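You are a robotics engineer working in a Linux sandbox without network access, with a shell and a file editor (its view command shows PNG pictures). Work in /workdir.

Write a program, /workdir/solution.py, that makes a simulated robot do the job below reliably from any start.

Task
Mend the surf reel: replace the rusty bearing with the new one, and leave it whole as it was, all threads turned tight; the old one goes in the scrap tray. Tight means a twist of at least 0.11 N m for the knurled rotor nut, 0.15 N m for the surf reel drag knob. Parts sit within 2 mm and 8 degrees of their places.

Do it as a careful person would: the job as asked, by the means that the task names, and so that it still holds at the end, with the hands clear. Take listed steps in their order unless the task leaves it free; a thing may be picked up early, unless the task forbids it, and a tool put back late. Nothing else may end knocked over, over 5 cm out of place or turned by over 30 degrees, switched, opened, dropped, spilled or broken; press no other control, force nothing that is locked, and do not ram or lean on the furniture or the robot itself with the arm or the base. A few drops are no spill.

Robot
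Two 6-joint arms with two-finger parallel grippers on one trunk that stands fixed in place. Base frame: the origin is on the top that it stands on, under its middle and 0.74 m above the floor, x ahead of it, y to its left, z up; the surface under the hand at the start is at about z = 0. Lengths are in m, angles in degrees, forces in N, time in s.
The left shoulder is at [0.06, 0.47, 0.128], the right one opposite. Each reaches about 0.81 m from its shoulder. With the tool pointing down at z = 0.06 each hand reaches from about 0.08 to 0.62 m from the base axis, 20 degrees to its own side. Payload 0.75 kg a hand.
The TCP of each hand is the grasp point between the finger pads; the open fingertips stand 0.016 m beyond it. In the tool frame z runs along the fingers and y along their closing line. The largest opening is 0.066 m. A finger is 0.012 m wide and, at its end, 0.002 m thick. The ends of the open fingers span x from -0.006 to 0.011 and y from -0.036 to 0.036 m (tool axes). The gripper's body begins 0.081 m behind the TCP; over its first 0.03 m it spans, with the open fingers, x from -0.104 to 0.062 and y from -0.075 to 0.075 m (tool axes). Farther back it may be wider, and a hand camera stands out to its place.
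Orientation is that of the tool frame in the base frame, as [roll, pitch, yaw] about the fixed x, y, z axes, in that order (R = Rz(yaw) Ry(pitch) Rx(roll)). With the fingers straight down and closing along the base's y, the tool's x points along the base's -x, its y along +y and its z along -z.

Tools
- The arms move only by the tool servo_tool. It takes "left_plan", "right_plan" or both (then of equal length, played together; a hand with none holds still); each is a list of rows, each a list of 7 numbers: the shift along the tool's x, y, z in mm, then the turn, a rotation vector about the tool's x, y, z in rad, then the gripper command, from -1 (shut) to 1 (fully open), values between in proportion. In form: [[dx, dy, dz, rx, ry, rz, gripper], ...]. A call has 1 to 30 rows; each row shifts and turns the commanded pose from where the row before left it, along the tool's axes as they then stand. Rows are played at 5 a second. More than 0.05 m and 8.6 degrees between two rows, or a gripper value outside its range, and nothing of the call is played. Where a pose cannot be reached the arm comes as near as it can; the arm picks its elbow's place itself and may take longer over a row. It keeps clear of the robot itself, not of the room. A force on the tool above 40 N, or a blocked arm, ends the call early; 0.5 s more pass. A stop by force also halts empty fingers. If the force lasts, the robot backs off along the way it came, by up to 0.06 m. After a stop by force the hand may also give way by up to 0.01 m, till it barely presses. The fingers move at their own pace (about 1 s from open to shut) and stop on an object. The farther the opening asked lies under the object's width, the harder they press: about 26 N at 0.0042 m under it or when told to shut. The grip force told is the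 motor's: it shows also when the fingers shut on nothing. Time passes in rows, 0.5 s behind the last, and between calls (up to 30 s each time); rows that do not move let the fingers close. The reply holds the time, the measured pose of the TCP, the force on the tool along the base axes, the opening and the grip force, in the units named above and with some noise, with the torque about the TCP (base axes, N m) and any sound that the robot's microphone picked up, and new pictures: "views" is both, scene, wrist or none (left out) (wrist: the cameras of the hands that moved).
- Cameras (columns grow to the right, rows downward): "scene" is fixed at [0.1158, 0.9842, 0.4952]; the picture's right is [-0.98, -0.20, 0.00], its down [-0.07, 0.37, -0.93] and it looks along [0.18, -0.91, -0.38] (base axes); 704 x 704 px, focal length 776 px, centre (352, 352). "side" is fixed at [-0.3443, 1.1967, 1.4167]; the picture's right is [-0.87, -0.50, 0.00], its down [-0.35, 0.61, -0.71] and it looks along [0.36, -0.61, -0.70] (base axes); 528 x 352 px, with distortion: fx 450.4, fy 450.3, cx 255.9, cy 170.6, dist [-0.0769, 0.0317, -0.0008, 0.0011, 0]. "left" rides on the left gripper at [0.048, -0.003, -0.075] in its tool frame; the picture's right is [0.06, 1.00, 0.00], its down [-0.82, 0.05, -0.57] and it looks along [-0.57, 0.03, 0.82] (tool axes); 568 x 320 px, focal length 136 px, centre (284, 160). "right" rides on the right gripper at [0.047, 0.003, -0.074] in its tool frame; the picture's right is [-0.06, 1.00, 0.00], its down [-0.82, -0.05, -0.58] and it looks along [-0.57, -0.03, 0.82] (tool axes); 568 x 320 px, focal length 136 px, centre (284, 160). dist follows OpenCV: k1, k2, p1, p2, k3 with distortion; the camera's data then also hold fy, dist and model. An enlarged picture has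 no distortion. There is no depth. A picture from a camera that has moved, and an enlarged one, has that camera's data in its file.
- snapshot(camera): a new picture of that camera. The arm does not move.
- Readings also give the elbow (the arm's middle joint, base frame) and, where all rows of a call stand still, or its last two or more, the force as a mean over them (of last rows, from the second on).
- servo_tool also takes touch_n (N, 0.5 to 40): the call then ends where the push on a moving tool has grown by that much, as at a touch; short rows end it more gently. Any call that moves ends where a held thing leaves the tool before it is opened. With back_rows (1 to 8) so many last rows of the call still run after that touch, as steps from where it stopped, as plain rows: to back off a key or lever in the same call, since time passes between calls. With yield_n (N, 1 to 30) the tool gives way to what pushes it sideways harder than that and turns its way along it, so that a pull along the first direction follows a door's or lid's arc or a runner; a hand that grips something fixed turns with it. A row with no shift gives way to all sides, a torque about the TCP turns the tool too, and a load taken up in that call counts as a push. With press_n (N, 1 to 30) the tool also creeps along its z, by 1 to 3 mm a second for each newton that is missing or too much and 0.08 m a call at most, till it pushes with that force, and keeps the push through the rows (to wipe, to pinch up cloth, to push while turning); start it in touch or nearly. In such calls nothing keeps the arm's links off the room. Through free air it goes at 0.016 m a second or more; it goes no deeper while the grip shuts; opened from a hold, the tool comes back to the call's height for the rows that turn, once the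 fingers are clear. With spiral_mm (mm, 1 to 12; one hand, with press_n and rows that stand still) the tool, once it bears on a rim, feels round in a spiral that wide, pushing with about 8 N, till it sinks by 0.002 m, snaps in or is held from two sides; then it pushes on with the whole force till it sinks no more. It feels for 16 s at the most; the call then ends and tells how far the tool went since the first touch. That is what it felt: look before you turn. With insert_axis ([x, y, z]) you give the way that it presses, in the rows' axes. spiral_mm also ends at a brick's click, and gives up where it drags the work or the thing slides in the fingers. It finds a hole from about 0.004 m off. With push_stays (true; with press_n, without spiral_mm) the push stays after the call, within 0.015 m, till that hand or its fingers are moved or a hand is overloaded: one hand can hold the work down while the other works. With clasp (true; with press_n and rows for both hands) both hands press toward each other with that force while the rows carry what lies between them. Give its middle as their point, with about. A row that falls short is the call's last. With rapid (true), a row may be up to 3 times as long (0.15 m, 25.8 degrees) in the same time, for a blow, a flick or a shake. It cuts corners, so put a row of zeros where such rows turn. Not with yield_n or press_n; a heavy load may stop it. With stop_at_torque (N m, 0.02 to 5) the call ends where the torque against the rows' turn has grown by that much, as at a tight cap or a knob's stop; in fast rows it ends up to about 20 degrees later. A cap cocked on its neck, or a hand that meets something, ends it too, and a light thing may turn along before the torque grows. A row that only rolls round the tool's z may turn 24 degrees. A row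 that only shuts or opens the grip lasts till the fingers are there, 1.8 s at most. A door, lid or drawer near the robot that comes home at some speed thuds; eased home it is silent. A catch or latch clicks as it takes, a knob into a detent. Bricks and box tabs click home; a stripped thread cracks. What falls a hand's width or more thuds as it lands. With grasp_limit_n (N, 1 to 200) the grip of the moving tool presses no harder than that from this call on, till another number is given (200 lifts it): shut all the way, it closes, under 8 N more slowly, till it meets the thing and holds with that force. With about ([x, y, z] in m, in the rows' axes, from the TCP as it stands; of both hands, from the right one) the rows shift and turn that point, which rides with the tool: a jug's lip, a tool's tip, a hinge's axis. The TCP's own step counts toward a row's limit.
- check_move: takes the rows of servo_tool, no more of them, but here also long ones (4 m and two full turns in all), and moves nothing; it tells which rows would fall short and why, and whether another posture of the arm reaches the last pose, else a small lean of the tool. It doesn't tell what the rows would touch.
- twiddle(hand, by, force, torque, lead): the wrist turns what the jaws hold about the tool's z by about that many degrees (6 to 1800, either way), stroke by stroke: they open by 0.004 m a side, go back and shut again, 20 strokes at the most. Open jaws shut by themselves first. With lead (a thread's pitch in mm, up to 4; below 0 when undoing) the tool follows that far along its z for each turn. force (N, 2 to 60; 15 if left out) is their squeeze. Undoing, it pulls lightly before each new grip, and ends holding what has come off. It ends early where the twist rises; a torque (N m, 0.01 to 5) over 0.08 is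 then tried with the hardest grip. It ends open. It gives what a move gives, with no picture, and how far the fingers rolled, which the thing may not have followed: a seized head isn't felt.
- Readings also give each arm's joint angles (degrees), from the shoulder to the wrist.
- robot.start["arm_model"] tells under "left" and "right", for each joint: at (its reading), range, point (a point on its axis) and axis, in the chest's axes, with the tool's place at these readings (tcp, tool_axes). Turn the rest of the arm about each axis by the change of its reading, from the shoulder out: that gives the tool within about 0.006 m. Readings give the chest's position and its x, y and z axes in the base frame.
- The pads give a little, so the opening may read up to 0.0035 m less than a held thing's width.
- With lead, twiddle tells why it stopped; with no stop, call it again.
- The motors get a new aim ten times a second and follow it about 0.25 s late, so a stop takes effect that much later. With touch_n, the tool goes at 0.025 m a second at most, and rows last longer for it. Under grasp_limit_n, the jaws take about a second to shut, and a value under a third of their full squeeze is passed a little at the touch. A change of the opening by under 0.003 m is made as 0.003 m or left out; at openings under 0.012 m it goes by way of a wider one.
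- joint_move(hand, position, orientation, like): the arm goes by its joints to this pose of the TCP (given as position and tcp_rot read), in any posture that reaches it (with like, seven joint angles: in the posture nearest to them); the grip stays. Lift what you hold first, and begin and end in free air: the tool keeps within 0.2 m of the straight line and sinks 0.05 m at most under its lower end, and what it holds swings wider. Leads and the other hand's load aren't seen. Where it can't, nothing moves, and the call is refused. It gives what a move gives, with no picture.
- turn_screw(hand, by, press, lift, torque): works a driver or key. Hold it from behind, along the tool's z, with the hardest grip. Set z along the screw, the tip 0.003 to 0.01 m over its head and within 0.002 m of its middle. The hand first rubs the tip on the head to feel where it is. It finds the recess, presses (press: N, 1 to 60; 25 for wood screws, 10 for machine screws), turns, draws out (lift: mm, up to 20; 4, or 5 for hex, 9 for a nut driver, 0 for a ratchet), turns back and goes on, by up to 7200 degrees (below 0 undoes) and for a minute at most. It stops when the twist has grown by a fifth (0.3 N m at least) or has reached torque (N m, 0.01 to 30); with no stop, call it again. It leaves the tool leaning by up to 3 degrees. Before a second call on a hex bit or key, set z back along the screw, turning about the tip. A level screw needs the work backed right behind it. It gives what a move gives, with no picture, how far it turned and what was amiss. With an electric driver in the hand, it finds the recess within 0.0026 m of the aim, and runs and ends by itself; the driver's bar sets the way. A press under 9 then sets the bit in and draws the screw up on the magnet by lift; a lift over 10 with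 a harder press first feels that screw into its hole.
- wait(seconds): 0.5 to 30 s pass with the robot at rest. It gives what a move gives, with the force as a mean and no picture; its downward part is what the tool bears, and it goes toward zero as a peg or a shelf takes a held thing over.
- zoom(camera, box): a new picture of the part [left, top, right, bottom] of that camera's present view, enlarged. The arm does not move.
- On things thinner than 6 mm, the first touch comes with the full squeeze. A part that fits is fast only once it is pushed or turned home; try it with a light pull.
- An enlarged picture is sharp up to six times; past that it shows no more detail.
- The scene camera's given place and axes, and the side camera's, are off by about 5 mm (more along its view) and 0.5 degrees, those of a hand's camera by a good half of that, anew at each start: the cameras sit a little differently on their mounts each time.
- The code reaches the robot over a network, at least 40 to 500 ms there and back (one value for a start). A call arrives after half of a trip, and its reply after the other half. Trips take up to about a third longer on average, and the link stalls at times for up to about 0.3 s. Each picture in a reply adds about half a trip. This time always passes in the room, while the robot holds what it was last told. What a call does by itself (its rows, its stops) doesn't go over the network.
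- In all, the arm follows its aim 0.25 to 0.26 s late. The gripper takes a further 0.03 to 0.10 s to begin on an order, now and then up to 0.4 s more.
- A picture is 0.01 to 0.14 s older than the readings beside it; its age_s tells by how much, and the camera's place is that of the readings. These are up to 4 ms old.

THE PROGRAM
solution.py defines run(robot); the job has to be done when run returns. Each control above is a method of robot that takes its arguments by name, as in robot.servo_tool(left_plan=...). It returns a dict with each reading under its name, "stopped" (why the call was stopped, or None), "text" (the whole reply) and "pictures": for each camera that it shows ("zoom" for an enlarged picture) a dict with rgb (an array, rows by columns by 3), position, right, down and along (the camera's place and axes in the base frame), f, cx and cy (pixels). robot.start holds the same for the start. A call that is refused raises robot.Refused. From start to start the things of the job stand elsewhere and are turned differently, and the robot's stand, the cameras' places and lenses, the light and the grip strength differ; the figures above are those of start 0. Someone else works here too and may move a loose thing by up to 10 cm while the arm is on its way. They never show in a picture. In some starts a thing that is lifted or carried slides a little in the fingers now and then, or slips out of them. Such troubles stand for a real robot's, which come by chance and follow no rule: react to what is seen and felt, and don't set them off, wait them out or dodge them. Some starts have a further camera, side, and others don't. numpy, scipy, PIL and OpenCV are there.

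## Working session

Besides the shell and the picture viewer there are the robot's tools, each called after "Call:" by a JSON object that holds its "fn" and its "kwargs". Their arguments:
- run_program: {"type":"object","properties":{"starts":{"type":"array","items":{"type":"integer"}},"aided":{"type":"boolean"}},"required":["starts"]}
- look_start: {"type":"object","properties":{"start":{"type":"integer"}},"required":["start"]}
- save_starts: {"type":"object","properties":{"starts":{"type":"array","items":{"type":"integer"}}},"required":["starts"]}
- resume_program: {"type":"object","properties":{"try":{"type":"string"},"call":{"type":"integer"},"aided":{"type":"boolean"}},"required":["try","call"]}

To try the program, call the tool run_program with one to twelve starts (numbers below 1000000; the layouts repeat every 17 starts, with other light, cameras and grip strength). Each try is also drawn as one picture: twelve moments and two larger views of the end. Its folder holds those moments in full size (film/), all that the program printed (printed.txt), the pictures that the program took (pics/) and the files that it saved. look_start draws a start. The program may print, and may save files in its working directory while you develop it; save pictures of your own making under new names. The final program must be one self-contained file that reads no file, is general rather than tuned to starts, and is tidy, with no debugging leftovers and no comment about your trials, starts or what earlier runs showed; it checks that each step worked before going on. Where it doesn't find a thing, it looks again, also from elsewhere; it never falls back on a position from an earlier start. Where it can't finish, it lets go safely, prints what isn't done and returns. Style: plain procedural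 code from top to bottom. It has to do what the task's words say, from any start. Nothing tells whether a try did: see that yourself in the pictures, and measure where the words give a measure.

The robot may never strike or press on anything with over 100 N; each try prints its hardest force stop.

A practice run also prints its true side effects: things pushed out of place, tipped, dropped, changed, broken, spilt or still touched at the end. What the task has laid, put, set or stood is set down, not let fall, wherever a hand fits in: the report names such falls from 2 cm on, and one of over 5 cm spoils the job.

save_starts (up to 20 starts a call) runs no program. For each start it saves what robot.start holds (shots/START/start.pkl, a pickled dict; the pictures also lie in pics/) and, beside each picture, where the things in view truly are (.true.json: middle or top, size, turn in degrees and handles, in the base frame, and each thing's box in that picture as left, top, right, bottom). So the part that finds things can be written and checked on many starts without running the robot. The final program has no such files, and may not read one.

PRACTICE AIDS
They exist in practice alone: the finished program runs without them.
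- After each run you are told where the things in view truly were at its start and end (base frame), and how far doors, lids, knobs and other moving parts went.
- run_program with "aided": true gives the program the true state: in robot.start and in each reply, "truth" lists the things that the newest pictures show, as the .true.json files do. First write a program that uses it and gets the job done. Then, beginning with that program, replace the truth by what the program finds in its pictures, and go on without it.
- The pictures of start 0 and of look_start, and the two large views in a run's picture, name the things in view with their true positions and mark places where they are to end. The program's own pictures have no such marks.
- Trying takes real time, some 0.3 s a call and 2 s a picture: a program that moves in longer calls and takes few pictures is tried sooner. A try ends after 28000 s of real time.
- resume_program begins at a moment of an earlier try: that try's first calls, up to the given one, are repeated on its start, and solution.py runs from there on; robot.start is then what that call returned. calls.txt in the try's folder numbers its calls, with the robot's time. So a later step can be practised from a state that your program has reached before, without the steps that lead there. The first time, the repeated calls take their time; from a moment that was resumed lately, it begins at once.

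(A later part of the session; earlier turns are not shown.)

```bash
cd /workdir && cat src/h_work.py
```

```text
# ---------------------------------------------------------------- handling

WRIST_END = 165    # degrees
LEANS = (-15, 15, -30, 30, -38)
FLAT = 12 * MM     # parts lower than this are taken with the fingertips on the table


def shut(hand, part, place):
    """Grip the part that stands at the place."""
    set_width(hand, 0)
    show('shut on ' + part.name, hand)  # DEV
    if abs(hand.width - part.width) > 2 * MM:
        set_width(hand, part.opening)
        raise Setback('the fingers did not close on the ' + part.name)
    hand.load, hand.hold = part, inverse(tool_pose(hand)) @ frame(place, downward(tool_yaw(hand)))


def let_go(hand):
    part, hand.load = hand.load, None
    set_width(hand, part.opening)


def rise(hand, height, stride=8 * MM):
    pose = tool_pose(hand)
    if height > pose[2, 3]:
        move(hand, shifted(pose, (height - pose[2, 3]) * UP), stride)


def foot_of(hand):
    return carry(tool_pose(hand), hand.hold[:3, 3])


def fitting_yaw(part, yaw):
    return yaw if part.yaw is None else yaw + wrapped(part.yaw - yaw, 180)


def plan_pick(job, part, taker):
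    """A hand that can take the part from the table, upright if it can be done, and its plan."""
    other = job.left if taker is job.right else job.right
    for hand, leans in ((taker, (0,)), (other, (0,)), (taker, LEANS), (other, LEANS)):
        plan = plan_grip(job, hand, part, part.place, leans)
        if plan:
            return (hand, *plan)
    return None


def make_room(job, part):
    """Move the nearest neighbour away from a part that no hand can get at."""
    part.stray = True
    for other in sorted(vars(job.parts).values(), key=lambda other: np.linalg.norm(other.place - part.place)):
        if (other is not part and other.state == 'table' and not in_tray(job, other.place)
                and np.linalg.norm(other.place - part.place) < 0.12 + other.radius and plan_pick(job, other, job.worker)):
            persist(job, shift_aside, other)
            return
    raise GiveUp('no hand can get at the ' + part.name)


def shift_aside(job, part):
    pick_up(job, part, job.worker)
    put_aside(job, part, job.worker)


def pick_up(job, part, taker):
    """Take a part from the table."""
    for _ in range(5):
        plan = plan_pick(job, part, taker)
        if plan:
            break
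        make_room(job, part)
    else:
        raise GiveUp('there is no room round the ' + part.name)
    hand, pose, yaw, lean = plan
    log('PICK', part.name, hand.name, part.place, yaw, lean, room_for(job, hand, part, pose))  # DEV
    employ(job, hand)
    set_width(hand, part.opening)
    travel(job, hand, hover(part, pose))
    settle(hand, hover(part, pose), 2 * MM, 3 * MM, 1.2)
    if not inspect(job, hand, part, grid_round(part.place, 15 * MM, 1.5 * MM, np.array([-4, 0, 4]) * MM)):
        part.state = 'lost'
        raise Setback('the %s is not where it was' % part.name)
    pose = grip_pose(part, part.place, fitting_yaw(part, yaw), lean)
    if abs(fitting_yaw(part, yaw) - yaw) > 20 or room_for(job, hand, part, pose) < 3 * MM:
        raise Setback('the %s has to be taken another way' % part.name)
    settle(hand, hover(part, pose), 1.2 * MM, 4 * MM, 1.2)
    near = shifted(pose, 4.5 * MM * UP) if part.height < FLAT else pose
    move(hand, near, 6 * MM)
    settle(hand, near, 0.6 * MM, 1.2 * MM, 1)
    if part.height < FLAT:
        slide(hand, shifted(pose, -9 * MM * UP))
        relax(hand)
        part.place = np.r_[part.place[:2], carry(tool_pose(hand), [[-1.5 * MM, 0, TOUCH], [8.3 * MM, 0, TOUCH]])[:, 2].min()]
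    shut(hand, part, part.place)
    part.state, part.leaning = 'held', bool(lean)
    part.facing = None if part.yaw is None else part.yaw - tool_yaw(hand)
    rise(hand, tool_pose(hand)[2, 3] + 10 * MM, 5 * MM)


def set_down(job, part, spot, pose):
    """Lower the held part till it stands, let go and see that it stays."""
    hand, above = job.active, shifted(pose, 22 * MM * UP)
    log('SET DOWN', part.name, hand.name, spot)  # DEV
    travel(job, hand, above)
    settle(hand, above, 2 * MM, 3 * MM, 1)
    landed = not slide(hand, shifted(pose, -14 * MM * UP), 2 * MM)
    relax(hand)
    if not landed or foot_of(hand)[2] > spot[2] + 13 * MM:
        job.to_clutter = np.minimum(job.to_clutter, np.linalg.norm(MAP - spot, axis=-1) - part.radius)
        raise Setback('the %s did not come to stand on the table' % part.name)
    part.state, part.place, part.stray = 'table', np.r_[foot_of(hand)[:2], spot[2]], False
    part.yaw = None if part.yaw is None else tool_yaw(hand) + part.facing
    let_go(hand)
    move(hand, hover(part, tool_pose(hand)), 7 * MM)
    if not inspect(job, hand, part, grid_round(part.place, 12 * MM, 1.5 * MM, np.array([-4, 0, 4]) * MM)):
        part.state = 'lost'
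        raise Setback('the %s did not stay where it was put' % part.name)


def put_aside(job, part, taker):
    set_down(job, part, *free_spot(job, job.active, part, taker))


def take_upright(job, part, taker):
    """Get the part into the taker's hand, handing it over by way of the table if need be."""
    for _ in range(3):
        if part.state == 'table':
            pick_up(job, part, taker)
        if job.active is taker and not part.leaning:
            return
        put_aside(job, part, taker)
    raise Setback('the %s cannot be taken upright' % part.name)


# ---------------------------------------------------------------- work at the shaft

def thread_foot(part):
    return part.seat + np.clip(part.thread - part.wound, 0, part.thread) / 360 * part.pitch


def grip_on_shaft(job, part):
    """Look at the part on the shaft and take hold of it."""
    hand = job.worker
    employ(job, hand)
    set_width(hand, part.opening)
    if not look_at_shaft(job, part):
        part.state = 'lost'
        raise Setback('the %s is not on the shaft' % part.name)
    if part.first_height is None:
        part.first_height = part.place[2]
        if part not in (job.parts.washer, job.parts.nut):
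            job.axis_marks.append(part.place * [1, 1, 0])
            job.axis = np.mean(job.axis_marks, 0)
        if part is job.parts.rotor:
            job.bail = part.yaw
        if part is job.parts.old:
            job.parts.new.first_height = part.first_height
    height = part.place[2] - part.first_height + part.seat
    part.place = job.axis + (thread_foot(part) if abs(height - thread_foot(part)) < 3 * MM else height) * UP
    pose = grip_pose(part, part.place, fitting_yaw(part, working_yaw(job, hand)))
    move(hand, shifted(pose, (min(LOOKOUT, pose[2, 3] + part.height + 4 * MM - part.hold) - pose[2, 3]) * UP), 10 * MM)
    settle(hand, shifted(pose, (tool_pose(hand)[2, 3] - pose[2, 3]) * UP), 1 * MM, 3 * MM, 1)
    move(hand, shifted(pose, 1 * MM * UP), 5 * MM)
    settle(hand, pose, 0.6 * MM, 0.8 * MM, tries=6)
    shut(hand, part, part.place)
    part.facing = None if part.yaw is None else part.yaw - tool_yaw(hand)


def turn_part(hand, part, degrees, **options):
    """Turn the held part along its thread; False if the twist ended it early."""
    before, start = thread_foot(part), wrist_angle(hand)
    part.wound += degrees
    sink, part.wound = before - thread_foot(part), part.wound - degrees
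    whole = roll(hand, degrees, sink, **options)
    part.wound += wrist_angle(hand) - start
    return whole


def grip_anew(job, part, sense):
    """Open, wind the wrist back against the sense of the turning, and shut again."""
    hand, period = job.worker, 10 if part.yaw is None else 180
    let_go(hand)
    back = (WRIST_END + 2 + sense * wrist_angle(hand)) // period * period
    if back > 0:
        roll(hand, -sense * back)
    part.place = job.axis + thread_foot(part) * UP
    settle(hand, grip_pose(part, part.place, tool_yaw(hand)), 1.2 * MM, 1.2 * MM, 1.2, 4)
    shut(hand, part, part.place)


def comes_free(hand):
    """A light pull tells whether the part is off its thread."""
    before, sent, way = tool_pose(hand), hand.sent, hand.way
    move(hand, shifted(before, 6 * MM * UP), 2 * MM, 2)
    show('tug', hand)  # DEV
    if tool_pose(hand)[2, 3] - before[2, 3] > 3.5 * MM:
        return True
    hand.way = way
    command(hand, [sent])
    return False


def unscrew(job, part):
    hand = job.worker
    while not (part.wound < 0 and comes_free(hand)):
        if part.wound < -1100:
            part.wound = 0
            raise Setback('the %s does not come off its thread' % part.name)
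        if wrist_angle(hand) < 60 - WRIST_END:
            grip_anew(job, part, -1)
        turn_part(hand, part, -WRIST_END - wrist_angle(hand))
        show('unscrew %.0f' % part.wound, hand)  # DEV
    part.wound = 0


def lift_off(job, part):
    """Take the part off the shaft."""
    hand = job.worker
    grip_on_shaft(job, part)
    if part.thread:
        unscrew(job, part)
    if part in (job.parts.old, job.parts.new):
        clear = shifted(tool_pose(hand), max(part.gate + 5 * MM - foot_of(hand)[2], 4 * MM) * UP)
        if not slide(hand, clear, 2.5 * MM, 12, 10 * MM, wiggle=23):
            raise Setback('the %s is stuck' % part.name)
    rise(hand, tool_pose(hand)[2, 3] + SHAFT_TOP + 10 * MM - foot_of(hand)[2], 5 * MM)
    if foot_of(hand)[2] < SHAFT_TOP + 3 * MM:
        raise Setback('the %s does not come off the shaft' % part.name)
    part.state, part.leaning, part.misfit = 'held', False, False


def measure_hold(hand, part):
    """See how the part sits in the fingers."""
    view = look(hand, around(part, foot_of(hand), 8 * MM) if part.radius < 0.04 else foot_of(hand) + part.face[1] * UP + 0.032 * circle(8))
    if part.width < part.radius:    # the fingers hide all but the near rim, which tells nothing of its height
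        seen = measure(view, part, foot_of(hand) + np.outer(np.arange(-8, 8, 0.5) * MM, view.tool[:3, 0]), 0.1 * MM, None, 0.14)
    else:
        places = grid_round(foot_of(hand), 6 * MM, 1 * MM, np.arange(-6, 5, 2) * MM)
        seen = measure(view, part, places, 2 * MM, view.tool[:3, 1], 0.3)
    if seen is None or abs(seen.tilt) > 4.5:
        raise Setback('the %s sits askew in the fingers' % part.name)
    foot = carry(inverse(view.tool), seen.place)
    log('hold', part.name, (foot / MM).round(1), 'expected', (hand.hold[:3, 3] / MM).round(1), 'tilt', round(seen.tilt, 1))  # DEV
    if abs(foot[0] - part.ahead) > 4 * MM:
        raise Setback('the %s has slid in the fingers' % part.name)
    hand.hold = frame(foot)


def thread_on(job, part):
    """Put the held part over the shaft and lower it as far as it goes without turning."""
    hand = job.worker
    yaw = job.bail - part.facing if part is job.parts.rotor else working_yaw(job, hand)

    def over_axis(height, offset=0.0):
        return frame(job.axis + offset + height * UP, downward(yaw)) @ frame(-hand.hold[:3, 3])

    travel(job, hand, over_axis(SHAFT_TOP + 14 * MM))
    measure_hold(hand, part)
    settle(hand, over_axis(SHAFT_TOP + 6 * MM), 0.8 * MM)
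    if part.gate < SHAFT_TOP and not slide(hand, over_axis(part.gate + 5 * MM), 4 * MM, 7, 6 * MM):
        raise Setback('the %s does not go over the shaft' % part.name)
    for offset in np.r_[np.zeros((2, 3)), 1 * MM * circle(4), 1.8 * MM * circle(6)]:
        settle(hand, over_axis(part.gate + 3.5 * MM, offset), 0.35 * MM, 2 * MM)
        log('above', part.name, (foot_of(hand) - job.axis) / MM)  # DEV
        dip(hand, foot_of(hand)[2] - part.gate + 6 * MM)
        log('gate', part.name, offset / MM, (foot_of(hand) - job.axis) / MM)  # DEV
        if foot_of(hand)[2] < part.gate - 2 * MM:
            break
        relax(hand)
        move(hand, over_axis(part.gate + 6 * MM, offset), 3 * MM)
        measure_hold(hand, part)
    else:
        raise Setback('the %s does not go on' % part.name)
    part.state, part.wound = 'reel', 0
    down = shifted(tool_pose(hand), (part.seat - 6 * MM - foot_of(hand)[2]) * UP)
    if part is job.parts.new:
        slide(hand, down, 2.5 * MM, 8, 6 * MM, wiggle=23)
    elif not part.thread:
        slide(hand, down, 2.5 * MM, 6)
    part.place = foot_of(hand)
    relax(hand)
    log('down', part.name, (foot_of(hand) - job.axis) / MM)  # DEV
    if part.thread:
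        turn_part(hand, part, min(70, WRIST_END - wrist_angle(hand)), stop_at_torque=0.2)
    else:
        let_go(hand)


def press_home(job, part):
    """Press the bearing down on its seat with both fingertips."""
    hand = job.worker
    rise(hand, part.place[2] + part.height + TIP + 10 * MM)
    set_width(hand, 17 * MM)

    def tips_at(height):
        return frame(job.axis + height * UP, downward(working_yaw(job, hand))) @ frame([-PAD_MIDDLE, 0, -TIP])

    travel(job, hand, tips_at(part.place[2] + part.height + 6 * MM))
    settle(hand, tips_at(part.place[2] + part.height + 5 * MM), 0.6 * MM)
    slide(hand, tips_at(part.seat + part.height - 12 * MM), 2 * MM, 14, 9 * MM)
    part.place = job.axis + (tool_pose(hand)[2, 3] - TOUCH - part.height) * UP
    log('pressed', part.place / MM)  # DEV
    relax(hand)
    rise(hand, LOOKOUT)
    set_width(hand, part.opening)


def twist_felt(hand, count):
    twists = [hand.reply[hand.name + '_ft_torque'][2]]
    for _ in range(count - 1):
        play(hand, still(hand))
        twists.append(hand.reply[hand.name + '_ft_torque'][2])
    log('      twists', twists)  # DEV
    return np.mean(twists)


def screw_on(job, part):
    """Run the part down its thread, then tighten it step by step, feeling the twist beyond the wrist's own drag."""
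    hand, drags, strained, wary = job.worker, [0.04], 0, 0
    if hand.load is None:
        grip_on_shaft(job, part)
    else:
        grip_anew(job, part, 1)
    while part.wound < part.thread + 720:
        if wrist_angle(hand) > WRIST_END - 15:
            grip_anew(job, part, 1)
        free_run = min(WRIST_END - wrist_angle(hand), part.thread - 150 - part.wound)
        if wary <= 0 and free_run > 15:
            if turn_part(hand, part, free_run, stop_at_torque=0.16):
                drags.append(twist_felt(hand, 2))
                show('screw %.0f' % part.wound, hand)  # DEV
                continue
            wary = 20
        step = 3.5 if wary > 0 else 12
        turn_part(hand, part, step)
        twist, wary = twist_felt(hand, 1) - np.median(drags), wary - step
        if twist > 0.06:
            twist = twist_felt(hand, 4) - np.median(drags)
        log('   tighten %.0f: %.3f' % (part.wound, twist), 'drag %.3f' % np.median(drags), 'z %.1f' % (tool_pose(hand)[2, 3] / MM))  # DEV
        if twist > 0.05:
            strained, wary = strained + step, 16
        if twist > part.tight * (1.4 if strained < 100 else 1.15):
            let_go(hand)
            return
    part.misfit = True
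    raise Setback('the %s does not get tight' % part.name)


def check_seated(job, part):
    if not look_at_shaft(job, part):
        part.state = 'lost'
        raise Setback('the %s is not on the shaft' % part.name)
    part.misfit = abs(part.place[2] - part.first_height) > (3 if part.height < FLAT else 2) * MM
    log('SEATED', part.name, (part.place - job.axis) / MM, part.first_height / MM, part.yaw, part.wound)  # DEV
    if part.misfit:
        raise Setback('the %s does not sit as it did' % part.name)


# ---------------------------------------------------------------- the job

def take_off(job, part):
    if part.state == 'reel':
        lift_off(job, part)
    if part.state == 'held':
        put_aside(job, part, job.worker)


def scrap(job, part):
    """Take the part off the reel and lay it in the scrap tray."""
    if part.state == 'reel':
        lift_off(job, part)
    for _ in range(3):
        if part.state == 'table' and in_tray(job, part.place):
            return
        nearer = min((job.right, job.left), key=lambda hand: np.linalg.norm(job.tray[:3, 3] - hand.pivots[1]))
        if part.state == 'table':
            pick_up(job, part, nearer)
        hand = job.active
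        plan = plan_release(job, hand, part, job.tray[:3, 3] + TRAY_FLOOR * UP, (0, -15, 15), 6 * MM)
        if plan:
            job.tray = search(job, hand, job.tray[:3, 3], tray_in, 'scrap tray')
            plan = plan_release(job, hand, part, job.tray[:3, 3] + TRAY_FLOOR * UP, (0, -15, 15), 6 * MM)
        if plan:
            set_down(job, part, job.tray[:3, 3] + TRAY_FLOOR * UP, plan[0])
            job.tray = search(job, hand, job.tray[:3, 3], tray_in, 'scrap tray')
        else:
            put_aside(job, part, nearer)
    raise Setback('the %s is not in the tray' % part.name)


def put_on(job, part):
    if part.state == 'reel' and part.misfit:
        take_off(job, part)
    if part.state != 'reel':
        take_upright(job, part, job.worker)
        thread_on(job, part)
    if part.thread:
        screw_on(job, part)
    if part is job.parts.new:
        press_home(job, part)
    rise(job.worker, LOOKOUT)
    check_seated(job, part)


def square_up(job, part):
    """Turn the rotor so that its bail stands as it did."""
    check_seated(job, part)
    if abs(wrapped(part.yaw - job.bail)) > 4:
        grip_on_shaft(job, part)
        roll(job.worker, wrapped(part.yaw - job.bail))
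        relax(job.worker)
        let_go(job.worker)
        rise(job.worker, LOOKOUT)
        check_seated(job, part)


def clear_hand(job):
    """After a setback: leave on the reel what is on the reel, set down what is held, and lift the hand."""
    hand, part = job.active, job.active.load
    if part and not holding(hand):
        part.state, part.place = 'lost', foot_of(hand)
    if part and part.state != 'held':
        hand.load = None
        relax(hand)
        set_width(hand, part.opening)
    withdraw(hand, TRAVEL)
    if hand.load:
        put_aside(job, part, job.worker)


def persist(job, step, *part):
    for attempt in range(8):
        try:
            if attempt:
                clear_hand(job)
            if part and part[0].state == 'lost':
                whereabouts(job, *part)
            return step(job, *part)
        except Setback as setback:
            print('Trying again:', setback)
    raise GiveUp('it went wrong too often')


def run(robot):
    dev_start(robot)  # DEV
    job = new_job(robot)
    parts = job.parts
    stack = [parts.knob, parts.spool, parts.washer, parts.nut, parts.rotor]
    steps = ([('find the reel', find_reel), ('look round', survey)]
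             + [('take off the ' + part.name, take_off, part) for part in stack]
             + [('scrap the rusty bearing', scrap, parts.old)]
             + [('put on the ' + part.name, put_on, part) for part in (parts.new, parts.rotor, parts.nut)]
             + [('square up the rotor', square_up, parts.rotor)]
             + [('put on the ' + part.name, put_on, part) for part in (parts.washer, parts.spool, parts.knob)])
    try:
        while steps:
            dev_step(job, steps[0][0])  # DEV
            persist(job, *steps[0][1:])
            steps.pop(0)
        print('The reel is mended.')
    except GiveUp as reason:
        print('Giving up: %s. Not done: %s.' % (reason, ', '.join(step[0] for step in steps)))
    dev_step(job, 'end')  # DEV
    for _ in range(3):
        try:
            clear_hand(job)
            park(job, job.active)
            return
        except (Setback, GiveUp) as reason:
            print('While clearing the hand:', reason)
```

```bash
cd /workdir && cat src/c_see.py src/d_stand.py src/dev.py
```

```text
# ---------------------------------------------------------------- pictures

RED, BLUE, GREY = np.array([1.0, 0, 0]), np.array([0, 0, 1.0]), np.ones(3) / 3
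GREEN = np.array([0, 1.0, 0])
TINTS = {   # least and most of log(red / green) and log(blue / green)
    'wood': ((0.12, -0.60), (0.46, -0.18)), 'grey': ((-0.2, -0.23), (0.23, 0.2)), 'blue': ((-9, 0.25), (-0.2, 9)),
    'red': ((0.45, -0.2), (9, 9)), 'brass': ((-9, -9), (9, -0.62))}


def camera_pose(picture):
    axes = np.c_[picture['right'], picture['down'], picture['along']]
    return frame(picture['position'], Rotation.from_matrix(axes).as_matrix())


def view_of(hand, picture):
    """A picture of the hand's camera with the camera's true pose."""
    joints = solve(hand, camera_pose(picture) @ inverse(hand.told_mount), hand.joints)
    joints = hand.joints if joints is None else joints
    tool = forward(hand, joints + hand.offsets)[0]
    return SimpleNamespace(
        rgb=cv2.GaussianBlur(np.asarray(picture['rgb'], np.float32), (0, 0), 0.8), joints=joints, tool=tool,
        pose=tool @ hand.mount, f=picture['f'], centre=np.array([picture['cx'], picture['cy']]) - 0.5)


def project(view, points, pose=None):
    local = carry(inverse(view.pose if pose is None else pose), points)
    return view.centre + view.f * local[..., :2] / np.maximum(local[..., 2:], 0.005)


def look(hand, points=None, margin=5):
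    """A new picture, enlarged round the points if there are any."""
    if points is None:
        return keep(hand, view_of(hand, hand.robot.snapshot(camera=hand.name)['pictures'][hand.name]))
    whole = hand.first_picture
    size = np.array(whole['rgb'].shape[1::-1])
    pixels = project(SimpleNamespace(pose=tool_pose(hand) @ hand.mount, f=whole['f'],
                                     centre=np.array([whole['cx'], whole['cy']])), points)
    low, high = np.clip(pixels.min(0) - margin, 0, size), np.clip(pixels.max(0) + margin, 0, size)
    half = size / 2 * np.clip(((high - low) / size).max(), 1 / 6, 1)
    middle = np.clip((low + high) / 2, half, size - half)
    box = [int(round(v)) for v in (*(middle - half), *(middle + half))]
    return keep(hand, view_of(hand, hand.robot.zoom(camera=hand.name, box=box)['pictures']['zoom']))


def colours(view, pixels):
    """Colours at the pixels, NaN outside the picture."""
    flat = np.clip(pixels, -9999, 9999).astype(np.float32).reshape(-1, 2)
    grid = np.resize(flat, (len(flat) // 1024 + 1, 1024, 2))
    found = cv2.remap(view.rgb, grid, None, cv2.INTER_LINEAR, borderValue=(np.nan,) * 3)
    return found.reshape(-1, 3)[:len(flat)].reshape(*pixels.shape[:-1], 3)


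def tinted(rgb, tint):
    logs = np.log(rgb + 8)
    shade = logs[..., ::2] - logs[..., 1:2]
    return ((shade > TINTS[tint][0]) & (shade < TINTS[tint][1])).all(-1)


def woodiness(rgb):
    return (rgb[..., 0] - rgb[..., 2]) / (rgb[..., 0] + rgb[..., 2] + 12)


def plan_view(view, middle, half, step):
    """The picture redrawn on the level plane through middle: rows along x, columns along y."""
    ticks = np.arange(-round(half / step), round(half / step) + 1) * step
    points = np.stack(np.meshgrid(ticks, ticks, [0.0], indexing='ij'), -1)[:, :, 0] + middle
    return colours(view, project(view, points)), points


def edge(points, along, rising, channel):
    """Rows of an outline: a point, the edge's direction, the side where the channel is brighter, the channel."""
    return np.hstack(np.broadcast_arrays(np.asarray(points, float), along, rising, channel))


def ring_edge(middle, radius, count, sign, channel):
    """A level circle; sign 1 where it is brighter outside."""
    outward = circle(count)
    return edge(middle + radius * outward, np.cross(UP, outward), sign * outward, channel)


def edge_pixels(view, outline, camera):
    points = outline[:, :3]
    pixels = project(view, points, camera)
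    along = project(view, points + 1e-5 * outline[:, 3:6], camera) - pixels
    normals = along[:, ::-1] * [-1, 1] / (np.linalg.norm(along, axis=1)[:, None] + 1e-12)
    rising = project(view, points + 1e-5 * outline[:, 6:9], camera) - pixels
    return pixels, normals * np.sign((rising * normals).sum(1))[:, None]


def nearest_edges(view, outline, pixels, normals, reach):
    """For each outline point, the distance along its normal to the best edge, and whether there is one."""
    steps = np.arange(-reach - 1, reach + 1.01, 0.5)
    profile = colours(view, pixels[:, None] + steps[:, None] * normals[:, None])
    profile = (profile * outline[:, None, 9:]).sum(2)
    slope, steps = np.nan_to_num(profile[:, 2:] - profile[:, :-2], nan=-999), steps[1:-1]
    best = np.clip((slope * np.exp(-0.5 * (steps / reach) ** 2)).argmax(1), 1, len(steps) - 2)
    before, peak, after = (slope[np.arange(len(best)), best + k] for k in (-1, 0, 1))
    found = (peak > 3) & (peak >= before) & (peak >= after) & (before > -999) & (after > -999)
    return steps[best] + 0.25 * np.clip((before - after) / (before - 2 * peak + after - 1e-9), -2, 2), found


def fit_outline(view, outline, camera_at, spread, reaches, start=None, slack=1.0):
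    """Fit the parameters of camera_at(parameters), the camera's pose in the outline's frame, to the edges.

    spread is how far each parameter is expected to lie from zero. Gives the parameters, which outline
    points lie on an edge, and the covariance of the parameters.
    """
    spread = np.array(spread, float)
    values = np.zeros(len(spread)) if start is None else start / spread
    for reach in reaches:
        pixels, normals = edge_pixels(view, outline, camera_at(values * spread))
        distance, found = nearest_edges(view, outline, pixels, normals, reach)
        slopes = np.transpose([((project(view, outline[:, :3], camera_at((values + step) * spread)) - pixels)
                                * normals).sum(1) / 1e-3 for step in np.eye(len(spread)) * 1e-3])
        change = np.zeros(len(spread))
        for scale in np.geomspace(reach, max(reach / 8, 0.5), 8):
            weights = found / (1 + ((distance - slopes @ change) / scale) ** 2) ** 2 / max(scale, 1) ** 2
            normal = slopes.T @ (weights[:, None] * slopes) + np.eye(len(spread))
            change = np.linalg.solve(normal, slopes.T @ (weights * distance) - values)
        values = values + change
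    return values * spread, found & (np.abs(distance - slopes @ change) < slack), np.linalg.inv(normal) * np.outer(spread, spread)


def contrast(view, outline, pixels, normals, reach):
    """How well edges stand at the pixels, for any number of leading axes."""
    sides = [(colours(view, pixels + k * reach * normals) * outline[:, 9:]).sum(-1) for k in (1, -1)]
    return np.tanh(np.nan_to_num(sides[0] - sides[1]) / 25).mean(-1)


def finger_outline(width):
    edges = []
    for side in (-1, 1):
        near = np.array([8.34 * MM, side * (width / 2 - 0.13 * MM), TIP])
        for start, way, lengths, rising in (
                (near + [0, side * 2.13 * MM, 0], [0.21, side * 0.417, -1], np.linspace(1, 14, 14), [1, 0, 0]),
                (near, [-1, 0, 0], np.linspace(1.2, 8.6, 10), [0, -side, 0]),
                (near - [9.82 * MM, 0, 0], [-0.357, side * 0.1, -1], np.linspace(1.5, 30, 14), [0, -side, 0])):
            edges.append(edge(start + np.outer(lengths * MM, way), way, rising, GREY))
    return np.vstack(edges)


def fit_mount(hand):
    """The share of the open fingers' outline that is seen, and how the camera sits on the gripper by it."""
    outline = finger_outline(hand.width)
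    view = look(hand, carry(tool_pose(hand), outline[:, :3]), 16)
    pixels, normals = edge_pixels(view, outline, hand.told_mount)
    shifts = np.array(list(itertools.product(range(-10, 11), range(-10, 11), range(-10, 11, 2)))) * MM
    scores = contrast(view, outline, project(view, outline[:, :3] - shifts[:, None], hand.told_mount), normals, 4)
    step, good, _ = fit_outline(view, outline, lambda s: nudged(hand.told_mount, s), [4 * MM] * 3 + [0.004] * 3,
                                (6, 4, 3, 3), np.r_[shifts[scores.argmax()], 0, 0, 0])
    log('mount', hand.name, (step[:3] / MM).round(1), np.degrees(step[3:]).round(2), good.mean().round(2))  # DEV
    draw(view, outline, nudged(hand.told_mount, step), good, 'mount')  # DEV
    return good.mean(), nudged(hand.told_mount, step)


# ---------------------------------------------------------------- the stand

PLATE = np.array([[-43.7, -45.1], [146.7, -45.1], [146.7, 45.1], [-43.7, 45.1]]) * MM    # the shaft stands at the origin
PLATE_TOP = 7.1 * MM
SCREWS = np.array([[x, y, 9] for x in (-34.7, 137.7) for y in (-36.1, 36.1)]) * MM
OFFSET_SPREAD, TCP_SPREAD = np.radians([2.0, 1.0, 1.0, 3.0, 3.0, 4.0]), 5 * MM


def plate_outline(eye):
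    edges = [ring_edge(screw, 4.35 * MM, 12, -1, BLUE) for screw in SCREWS]
    for start, end in zip(PLATE, np.roll(PLATE, -1, 0)):
        along = np.r_[end - start, 0] / np.linalg.norm(end - start)
        outward = np.cross(along, UP)
        start = np.r_[start, 0 if (eye[:2] - start) @ outward[:2] > 0 else PLATE_TOP]
        lengths = np.arange(3 * MM, np.linalg.norm(end - start[:2]) - 2 * MM, 4.5 * MM)
        edges.append(edge(start + np.outer(lengths, along), along, outward, RED - BLUE))
    return np.vstack(edges)


def reel_top_outline():
    return np.vstack([ring_edge(163.5 * MM * UP, 28.93 * MM, 40, -1, BLUE), ring_edge(165 * MM * UP, 23.65 * MM, 40, 1, BLUE),
                      ring_edge(167.7 * MM * UP, 16.1 * MM, 30, -1, BLUE)])


def match_plate(view, middle, yaws):
    """Pose of the plate in the plan view of a camera whose tilt is not yet known."""
    rgb, points = plan_view(view, np.r_[middle[:2], PLATE_TOP], 0.22, 2 * MM)
    wood = np.nan_to_num(np.clip((woodiness(rgb) - 0.16) / 0.06, -1, 1)).astype(np.float32)
    ticks = np.arange(-82, 83) * 2 * MM
    grid = np.stack(np.meshgrid(ticks, ticks, indexing='ij'), -1)
    best = (-np.inf, None)
    for yaw in yaws:
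        outside = (np.abs(grid @ yawed(yaw)[:2, :2] - PLATE.mean(0)) - np.ptp(PLATE, axis=0) / 2).max(-1)
        pattern = (np.clip(outside / (2 * MM), -1, 1) * (np.abs(outside) < 12 * MM)).astype(np.float32)
        scores = cv2.matchTemplate(wood, pattern, cv2.TM_CCORR) / np.abs(pattern).sum()
        row, column = np.unravel_index(scores.argmax(), scores.shape)
        if scores.max() > best[0]:
            best = scores.max(), frame(points[row + 82, column + 82] * [1, 1, 0], yawed(yaw))
    log('plate match', round(float(best[0]), 2), best[1][:2, 3], heading(best[1][:3, 0]))  # DEV
    return best[1]


def fit_stand(view, camera, tops, reaches, spread):
    """The camera's pose in the stand's frame, and whether the stand is seen well from there."""
    plate = plate_outline(camera[:3, 3])
    outline = np.vstack([plate] + tops)
    step, good, _ = fit_outline(view, outline, lambda s: nudged(camera, s), [spread] * 3 + [4 * spread] * 3, reaches)
    draw(view, outline, nudged(camera, step), good, 'stand')  # DEV
    log('stand fit', view.n, good[:48].sum(), good[48:len(plate)].sum(), good[len(plate):].sum(), (step[:3] / MM).round(1), np.degrees(step[3:]).round(2))  # DEV
    return nudged(camera, step), good[:len(plate)].sum() >= 45 and good[len(plate):].sum() >= 40 * len(tops)


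def stand_box(stand, top):
    return carry(stand, np.r_[np.c_[PLATE, np.zeros(4)], top * UP + 0.03 * circle(8)])


def first_sight(hand, rough, yaws, tops):
    """A view of the stand and the camera's pose in the stand's frame, from a rough place alone."""
    view = look(hand, stand_box(rough, 0.165), 22)
    camera = inverse(match_plate(view, rough[:3, 3], yaws)) @ view.pose
    for reaches in ((10, 8, 6, 4, 3, 3), (6, 4, 3, 3), (6, 4, 3, 3)):
        camera, seen = fit_stand(view, camera, [], reaches, 40 * MM)
    if seen and tops:
        camera, seen = fit_stand(view, camera, tops, (8, 6, 4, 3, 3), 20 * MM)
    return view, camera if seen else None


def place_stand(hand, view, camera):
    """The stand's pose in the base frame that explains the view with the least errors of the readings."""
    read = forward(hand, view.joints)[0]
    seen = read @ hand.mount @ inverse(camera)
    values = np.r_[np.zeros(6), seen[:2, 3], np.radians(heading(seen[:3, 0]))]
    for _ in range(4):
        stand = frame([*values[6:8], 0], turned(values[8] * UP))
        wanted = stand @ camera @ inverse(hand.mount)
        pose, jacobian, _ = forward(hand, view.joints + values[:6])
        slide = np.c_[np.eye(6)[:, :2], np.r_[np.cross(UP, wanted[:3, 3] - stand[:3, 3]), UP]]
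        weight = 1 / np.array([2 * MM] * 3 + [0.002] * 3)
        rows = np.r_[np.c_[jacobian, -slide] * weight[:, None], np.eye(9)[:6] / OFFSET_SPREAD[:, None],
                     np.c_[jacobian[:3], np.zeros((3, 3))] / TCP_SPREAD]
        misses = np.r_[gap(pose, wanted) * weight, -values[:6] / OFFSET_SPREAD, gap(pose, read)[:3] / TCP_SPREAD]
        values += np.linalg.lstsq(rows, misses, rcond=None)[0]
    return frame([*values[6:8], 0], turned(values[8] * UP))


def adopt(hand, view, camera):
    """Correct the hand's joint offsets so that the view's camera has this pose in the base frame."""
    joints = solve(hand, camera @ inverse(hand.mount), view.joints + hand.offsets)
    if joints is None:
        return False
    hand.offsets, hand.located = joints - view.joints, True
    view.pose, view.tool = camera, camera @ inverse(hand.mount)
    return True


def locate(hand, stand, tops, top=0.165):
    """Correct the hand's pose by a new look at the stand."""
    view = look(hand, stand_box(stand, top))
    camera, seen = fit_stand(view, inverse(stand) @ view.pose, tops, (8, 5, 3, 3), 10 * MM)
    return seen and adopt(hand, view, stand @ camera)


# DEV helpers
import pickle, os
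np.set_printoptions(precision=4, suppress=True, linewidth=170)
DEV = SimpleNamespace(n=0, robot=None, clock=0, views=[])
def log(*a):
    print(*a, flush=True)
def keep(hand, view):
    DEV.n += 1; view.n = DEV.n
    if DEV.robot is not None:
        os.makedirs('views', exist_ok=True)
        d = dict(view.__dict__); d['rgb'] = np.round(view.rgb).astype(np.uint8); d.update(hand=hand.name, width=hand.width, mount=hand.mount, offsets=hand.offsets)
        pickle.dump(d, open('views/%03d.pkl' % DEV.n, 'wb'))
    return view
def draw(view, outline, camera, good, tag):
    im = np.ascontiguousarray(view.rgb[:, :, ::-1]).astype(np.uint8)
    for u, g in zip(project(view, outline[:, :3], camera), good):
        if np.abs(u).max() < 5000: cv2.circle(im, tuple(int(k) for k in u * 16), 12, (0, 255, 0) if g else (0, 0, 255), -1, cv2.LINE_AA, 4)
    os.makedirs('fits', exist_ok=True); cv2.imwrite('fits/%03d_%s.jpg' % (getattr(view, 'n', 0), tag), im)
def truth(reply, name):
    T = reply['truth']; T = T['things'] if isinstance(T, dict) else T
    return next((t for t in T if t['name'] == name), None)
def show(tag, hand):
    r = hand.reply; h = hand.name; T = tool_pose(hand)
    log(tag, 't', r['clock'], 'p', (T[:3, 3] / MM).round(1), 'tilt', np.degrees(T[:2, 2]).round(1), 'yaw', round(heading(T[:3, 1]) - 90, 1), 'F', r[h + '_wrist_force'], 'T', r[h + '_ft_torque'], 'w', r[h + '_grip_width'], r[h + '_finger_force'], r['stopped'] or '', extra(r))
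def extra(r):
    return [l for l in r['text'].split('\n') if not l.startswith(('left_', 'right_', 'clock', 'chest', 'left joints', 'right joints'))]
def save_state(name, **k):
    def strip(v):
        return SimpleNamespace(**{a: b for a, b in v.__dict__.items() if a not in ('robot', 'reply')}) if hasattr(v, 'robot') else v
    pickle.dump({a: strip(b) for a, b in k.items()}, open(name + '.pkl', 'wb'))
def load_state(robot, path):
    d = pickle.load(open('/workdir/runs/' + path + '.pkl', 'rb'))
    for v in d.values():
        if hasattr(v, 'told_mount'):
            v.robot = robot; note(v, robot.start)
    return d
def scene_zoom(robot, point, half=0.06, camera='scene'):
    c = DEV.scene; d = np.array(point) - c['position']; z = d @ c['along']
    u, v, k = c['cx'] + c['f'] * (d @ c['right']) / z, c['cy'] + c['f'] * (d @ c['down']) / z, c['f'] * half / z
    return robot.zoom(camera='scene', box=[int(max(0, u - k)), int(max(0, v - k)), int(min(704, u + k)), int(min(704, v + k))])


def tr(robot,stand,names,z=.17,half=.04):
    zz=scene_zoom(robot,carry(stand,[0,0,z]),half)
    for n in names:
        t=truth(zz,n); log('   ',n,t and (t['centre'],t['size'],t['yaw'],t['tilt'],t['foot_top_z']))
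    return zz
def resume(robot,path,start):
    DEV.robot=robot; DEV.scene=pickle.load(open('/workdir/shots/%d/start.pkl'%start,'rb'))['pictures']['scene']
    d=load_state(robot,path)
    for v in d.values():
        if hasattr(v,'told_mount') and not hasattr(v,'first_picture'): v.first_picture=pickle.load(open('/workdir/shots/%d/start.pkl'%start,'rb'))['pictures'][v.name]
    return d
def go(h,g,stride=.035,**k):
    move(h,g,stride); settle(h,g,**k)
def alltruth(zz):
    for t in zz['truth']:
        if t.get('centre') and t['centre'][1]<.5: log('     T',t['name'],t.get('centre'),t.get('size'),t.get('yaw'),t.get('tilt'),t.get('foot_top_z'))
def roll0(h,deg,rise=0,step=24,**o):
    n=int(np.ceil(abs(deg)/step))
    return play(h,[[0,0,-rise/MM/n,0,0,np.radians(deg/n),h.grip]]*n,**o)
def putdown0(h,spot,z,width,yaw=0):
    go(h,frame(spot+[0,0,.23],downward(yaw)),across=2*MM,height=4*MM)
    go(h,frame(spot+[0,0,z+.012],downward(yaw)),across=1*MM)
    for dz in (.006,.003,.001,-.001,-.003,-.005):
        move(h,frame(spot+[0,0,z+dz],downward(yaw)),.004,rest=2); show('down',h)
        if h.reply[h.name+'_wrist_force'][2]>5: break
    set_width(h,width); move(h,frame(spot+[0,0,z+.03],downward(yaw)),.01); look(h,spot+.03*circle(8))
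    go(h,frame(spot+[0,0,.23],downward(yaw)),across=2*MM,height=4*MM)
def dev_start(robot):
    import time
    DEV.robot = robot; DEV.scene = robot.start['pictures']['scene']; DEV.t0 = time.time()
def dev_step(job, name):
    import time
    h = job.active
    log('=== %s   t=%.0f real=%.0f view=%d' % (name, max(job.left.reply['clock'], job.right.reply['clock']), time.time() - DEV.t0, DEV.n))
    if 'truth' in h.robot.start and job.stand is not None:
        for t in h.robot.snapshot(camera=h.name).get('truth', []):
            if t.get('centre') and t['centre'][1] < .5 and t['name'] != 'leaflet': log('     T', t['name'], t['centre'], t.get('yaw'), t.get('tilt'))
```

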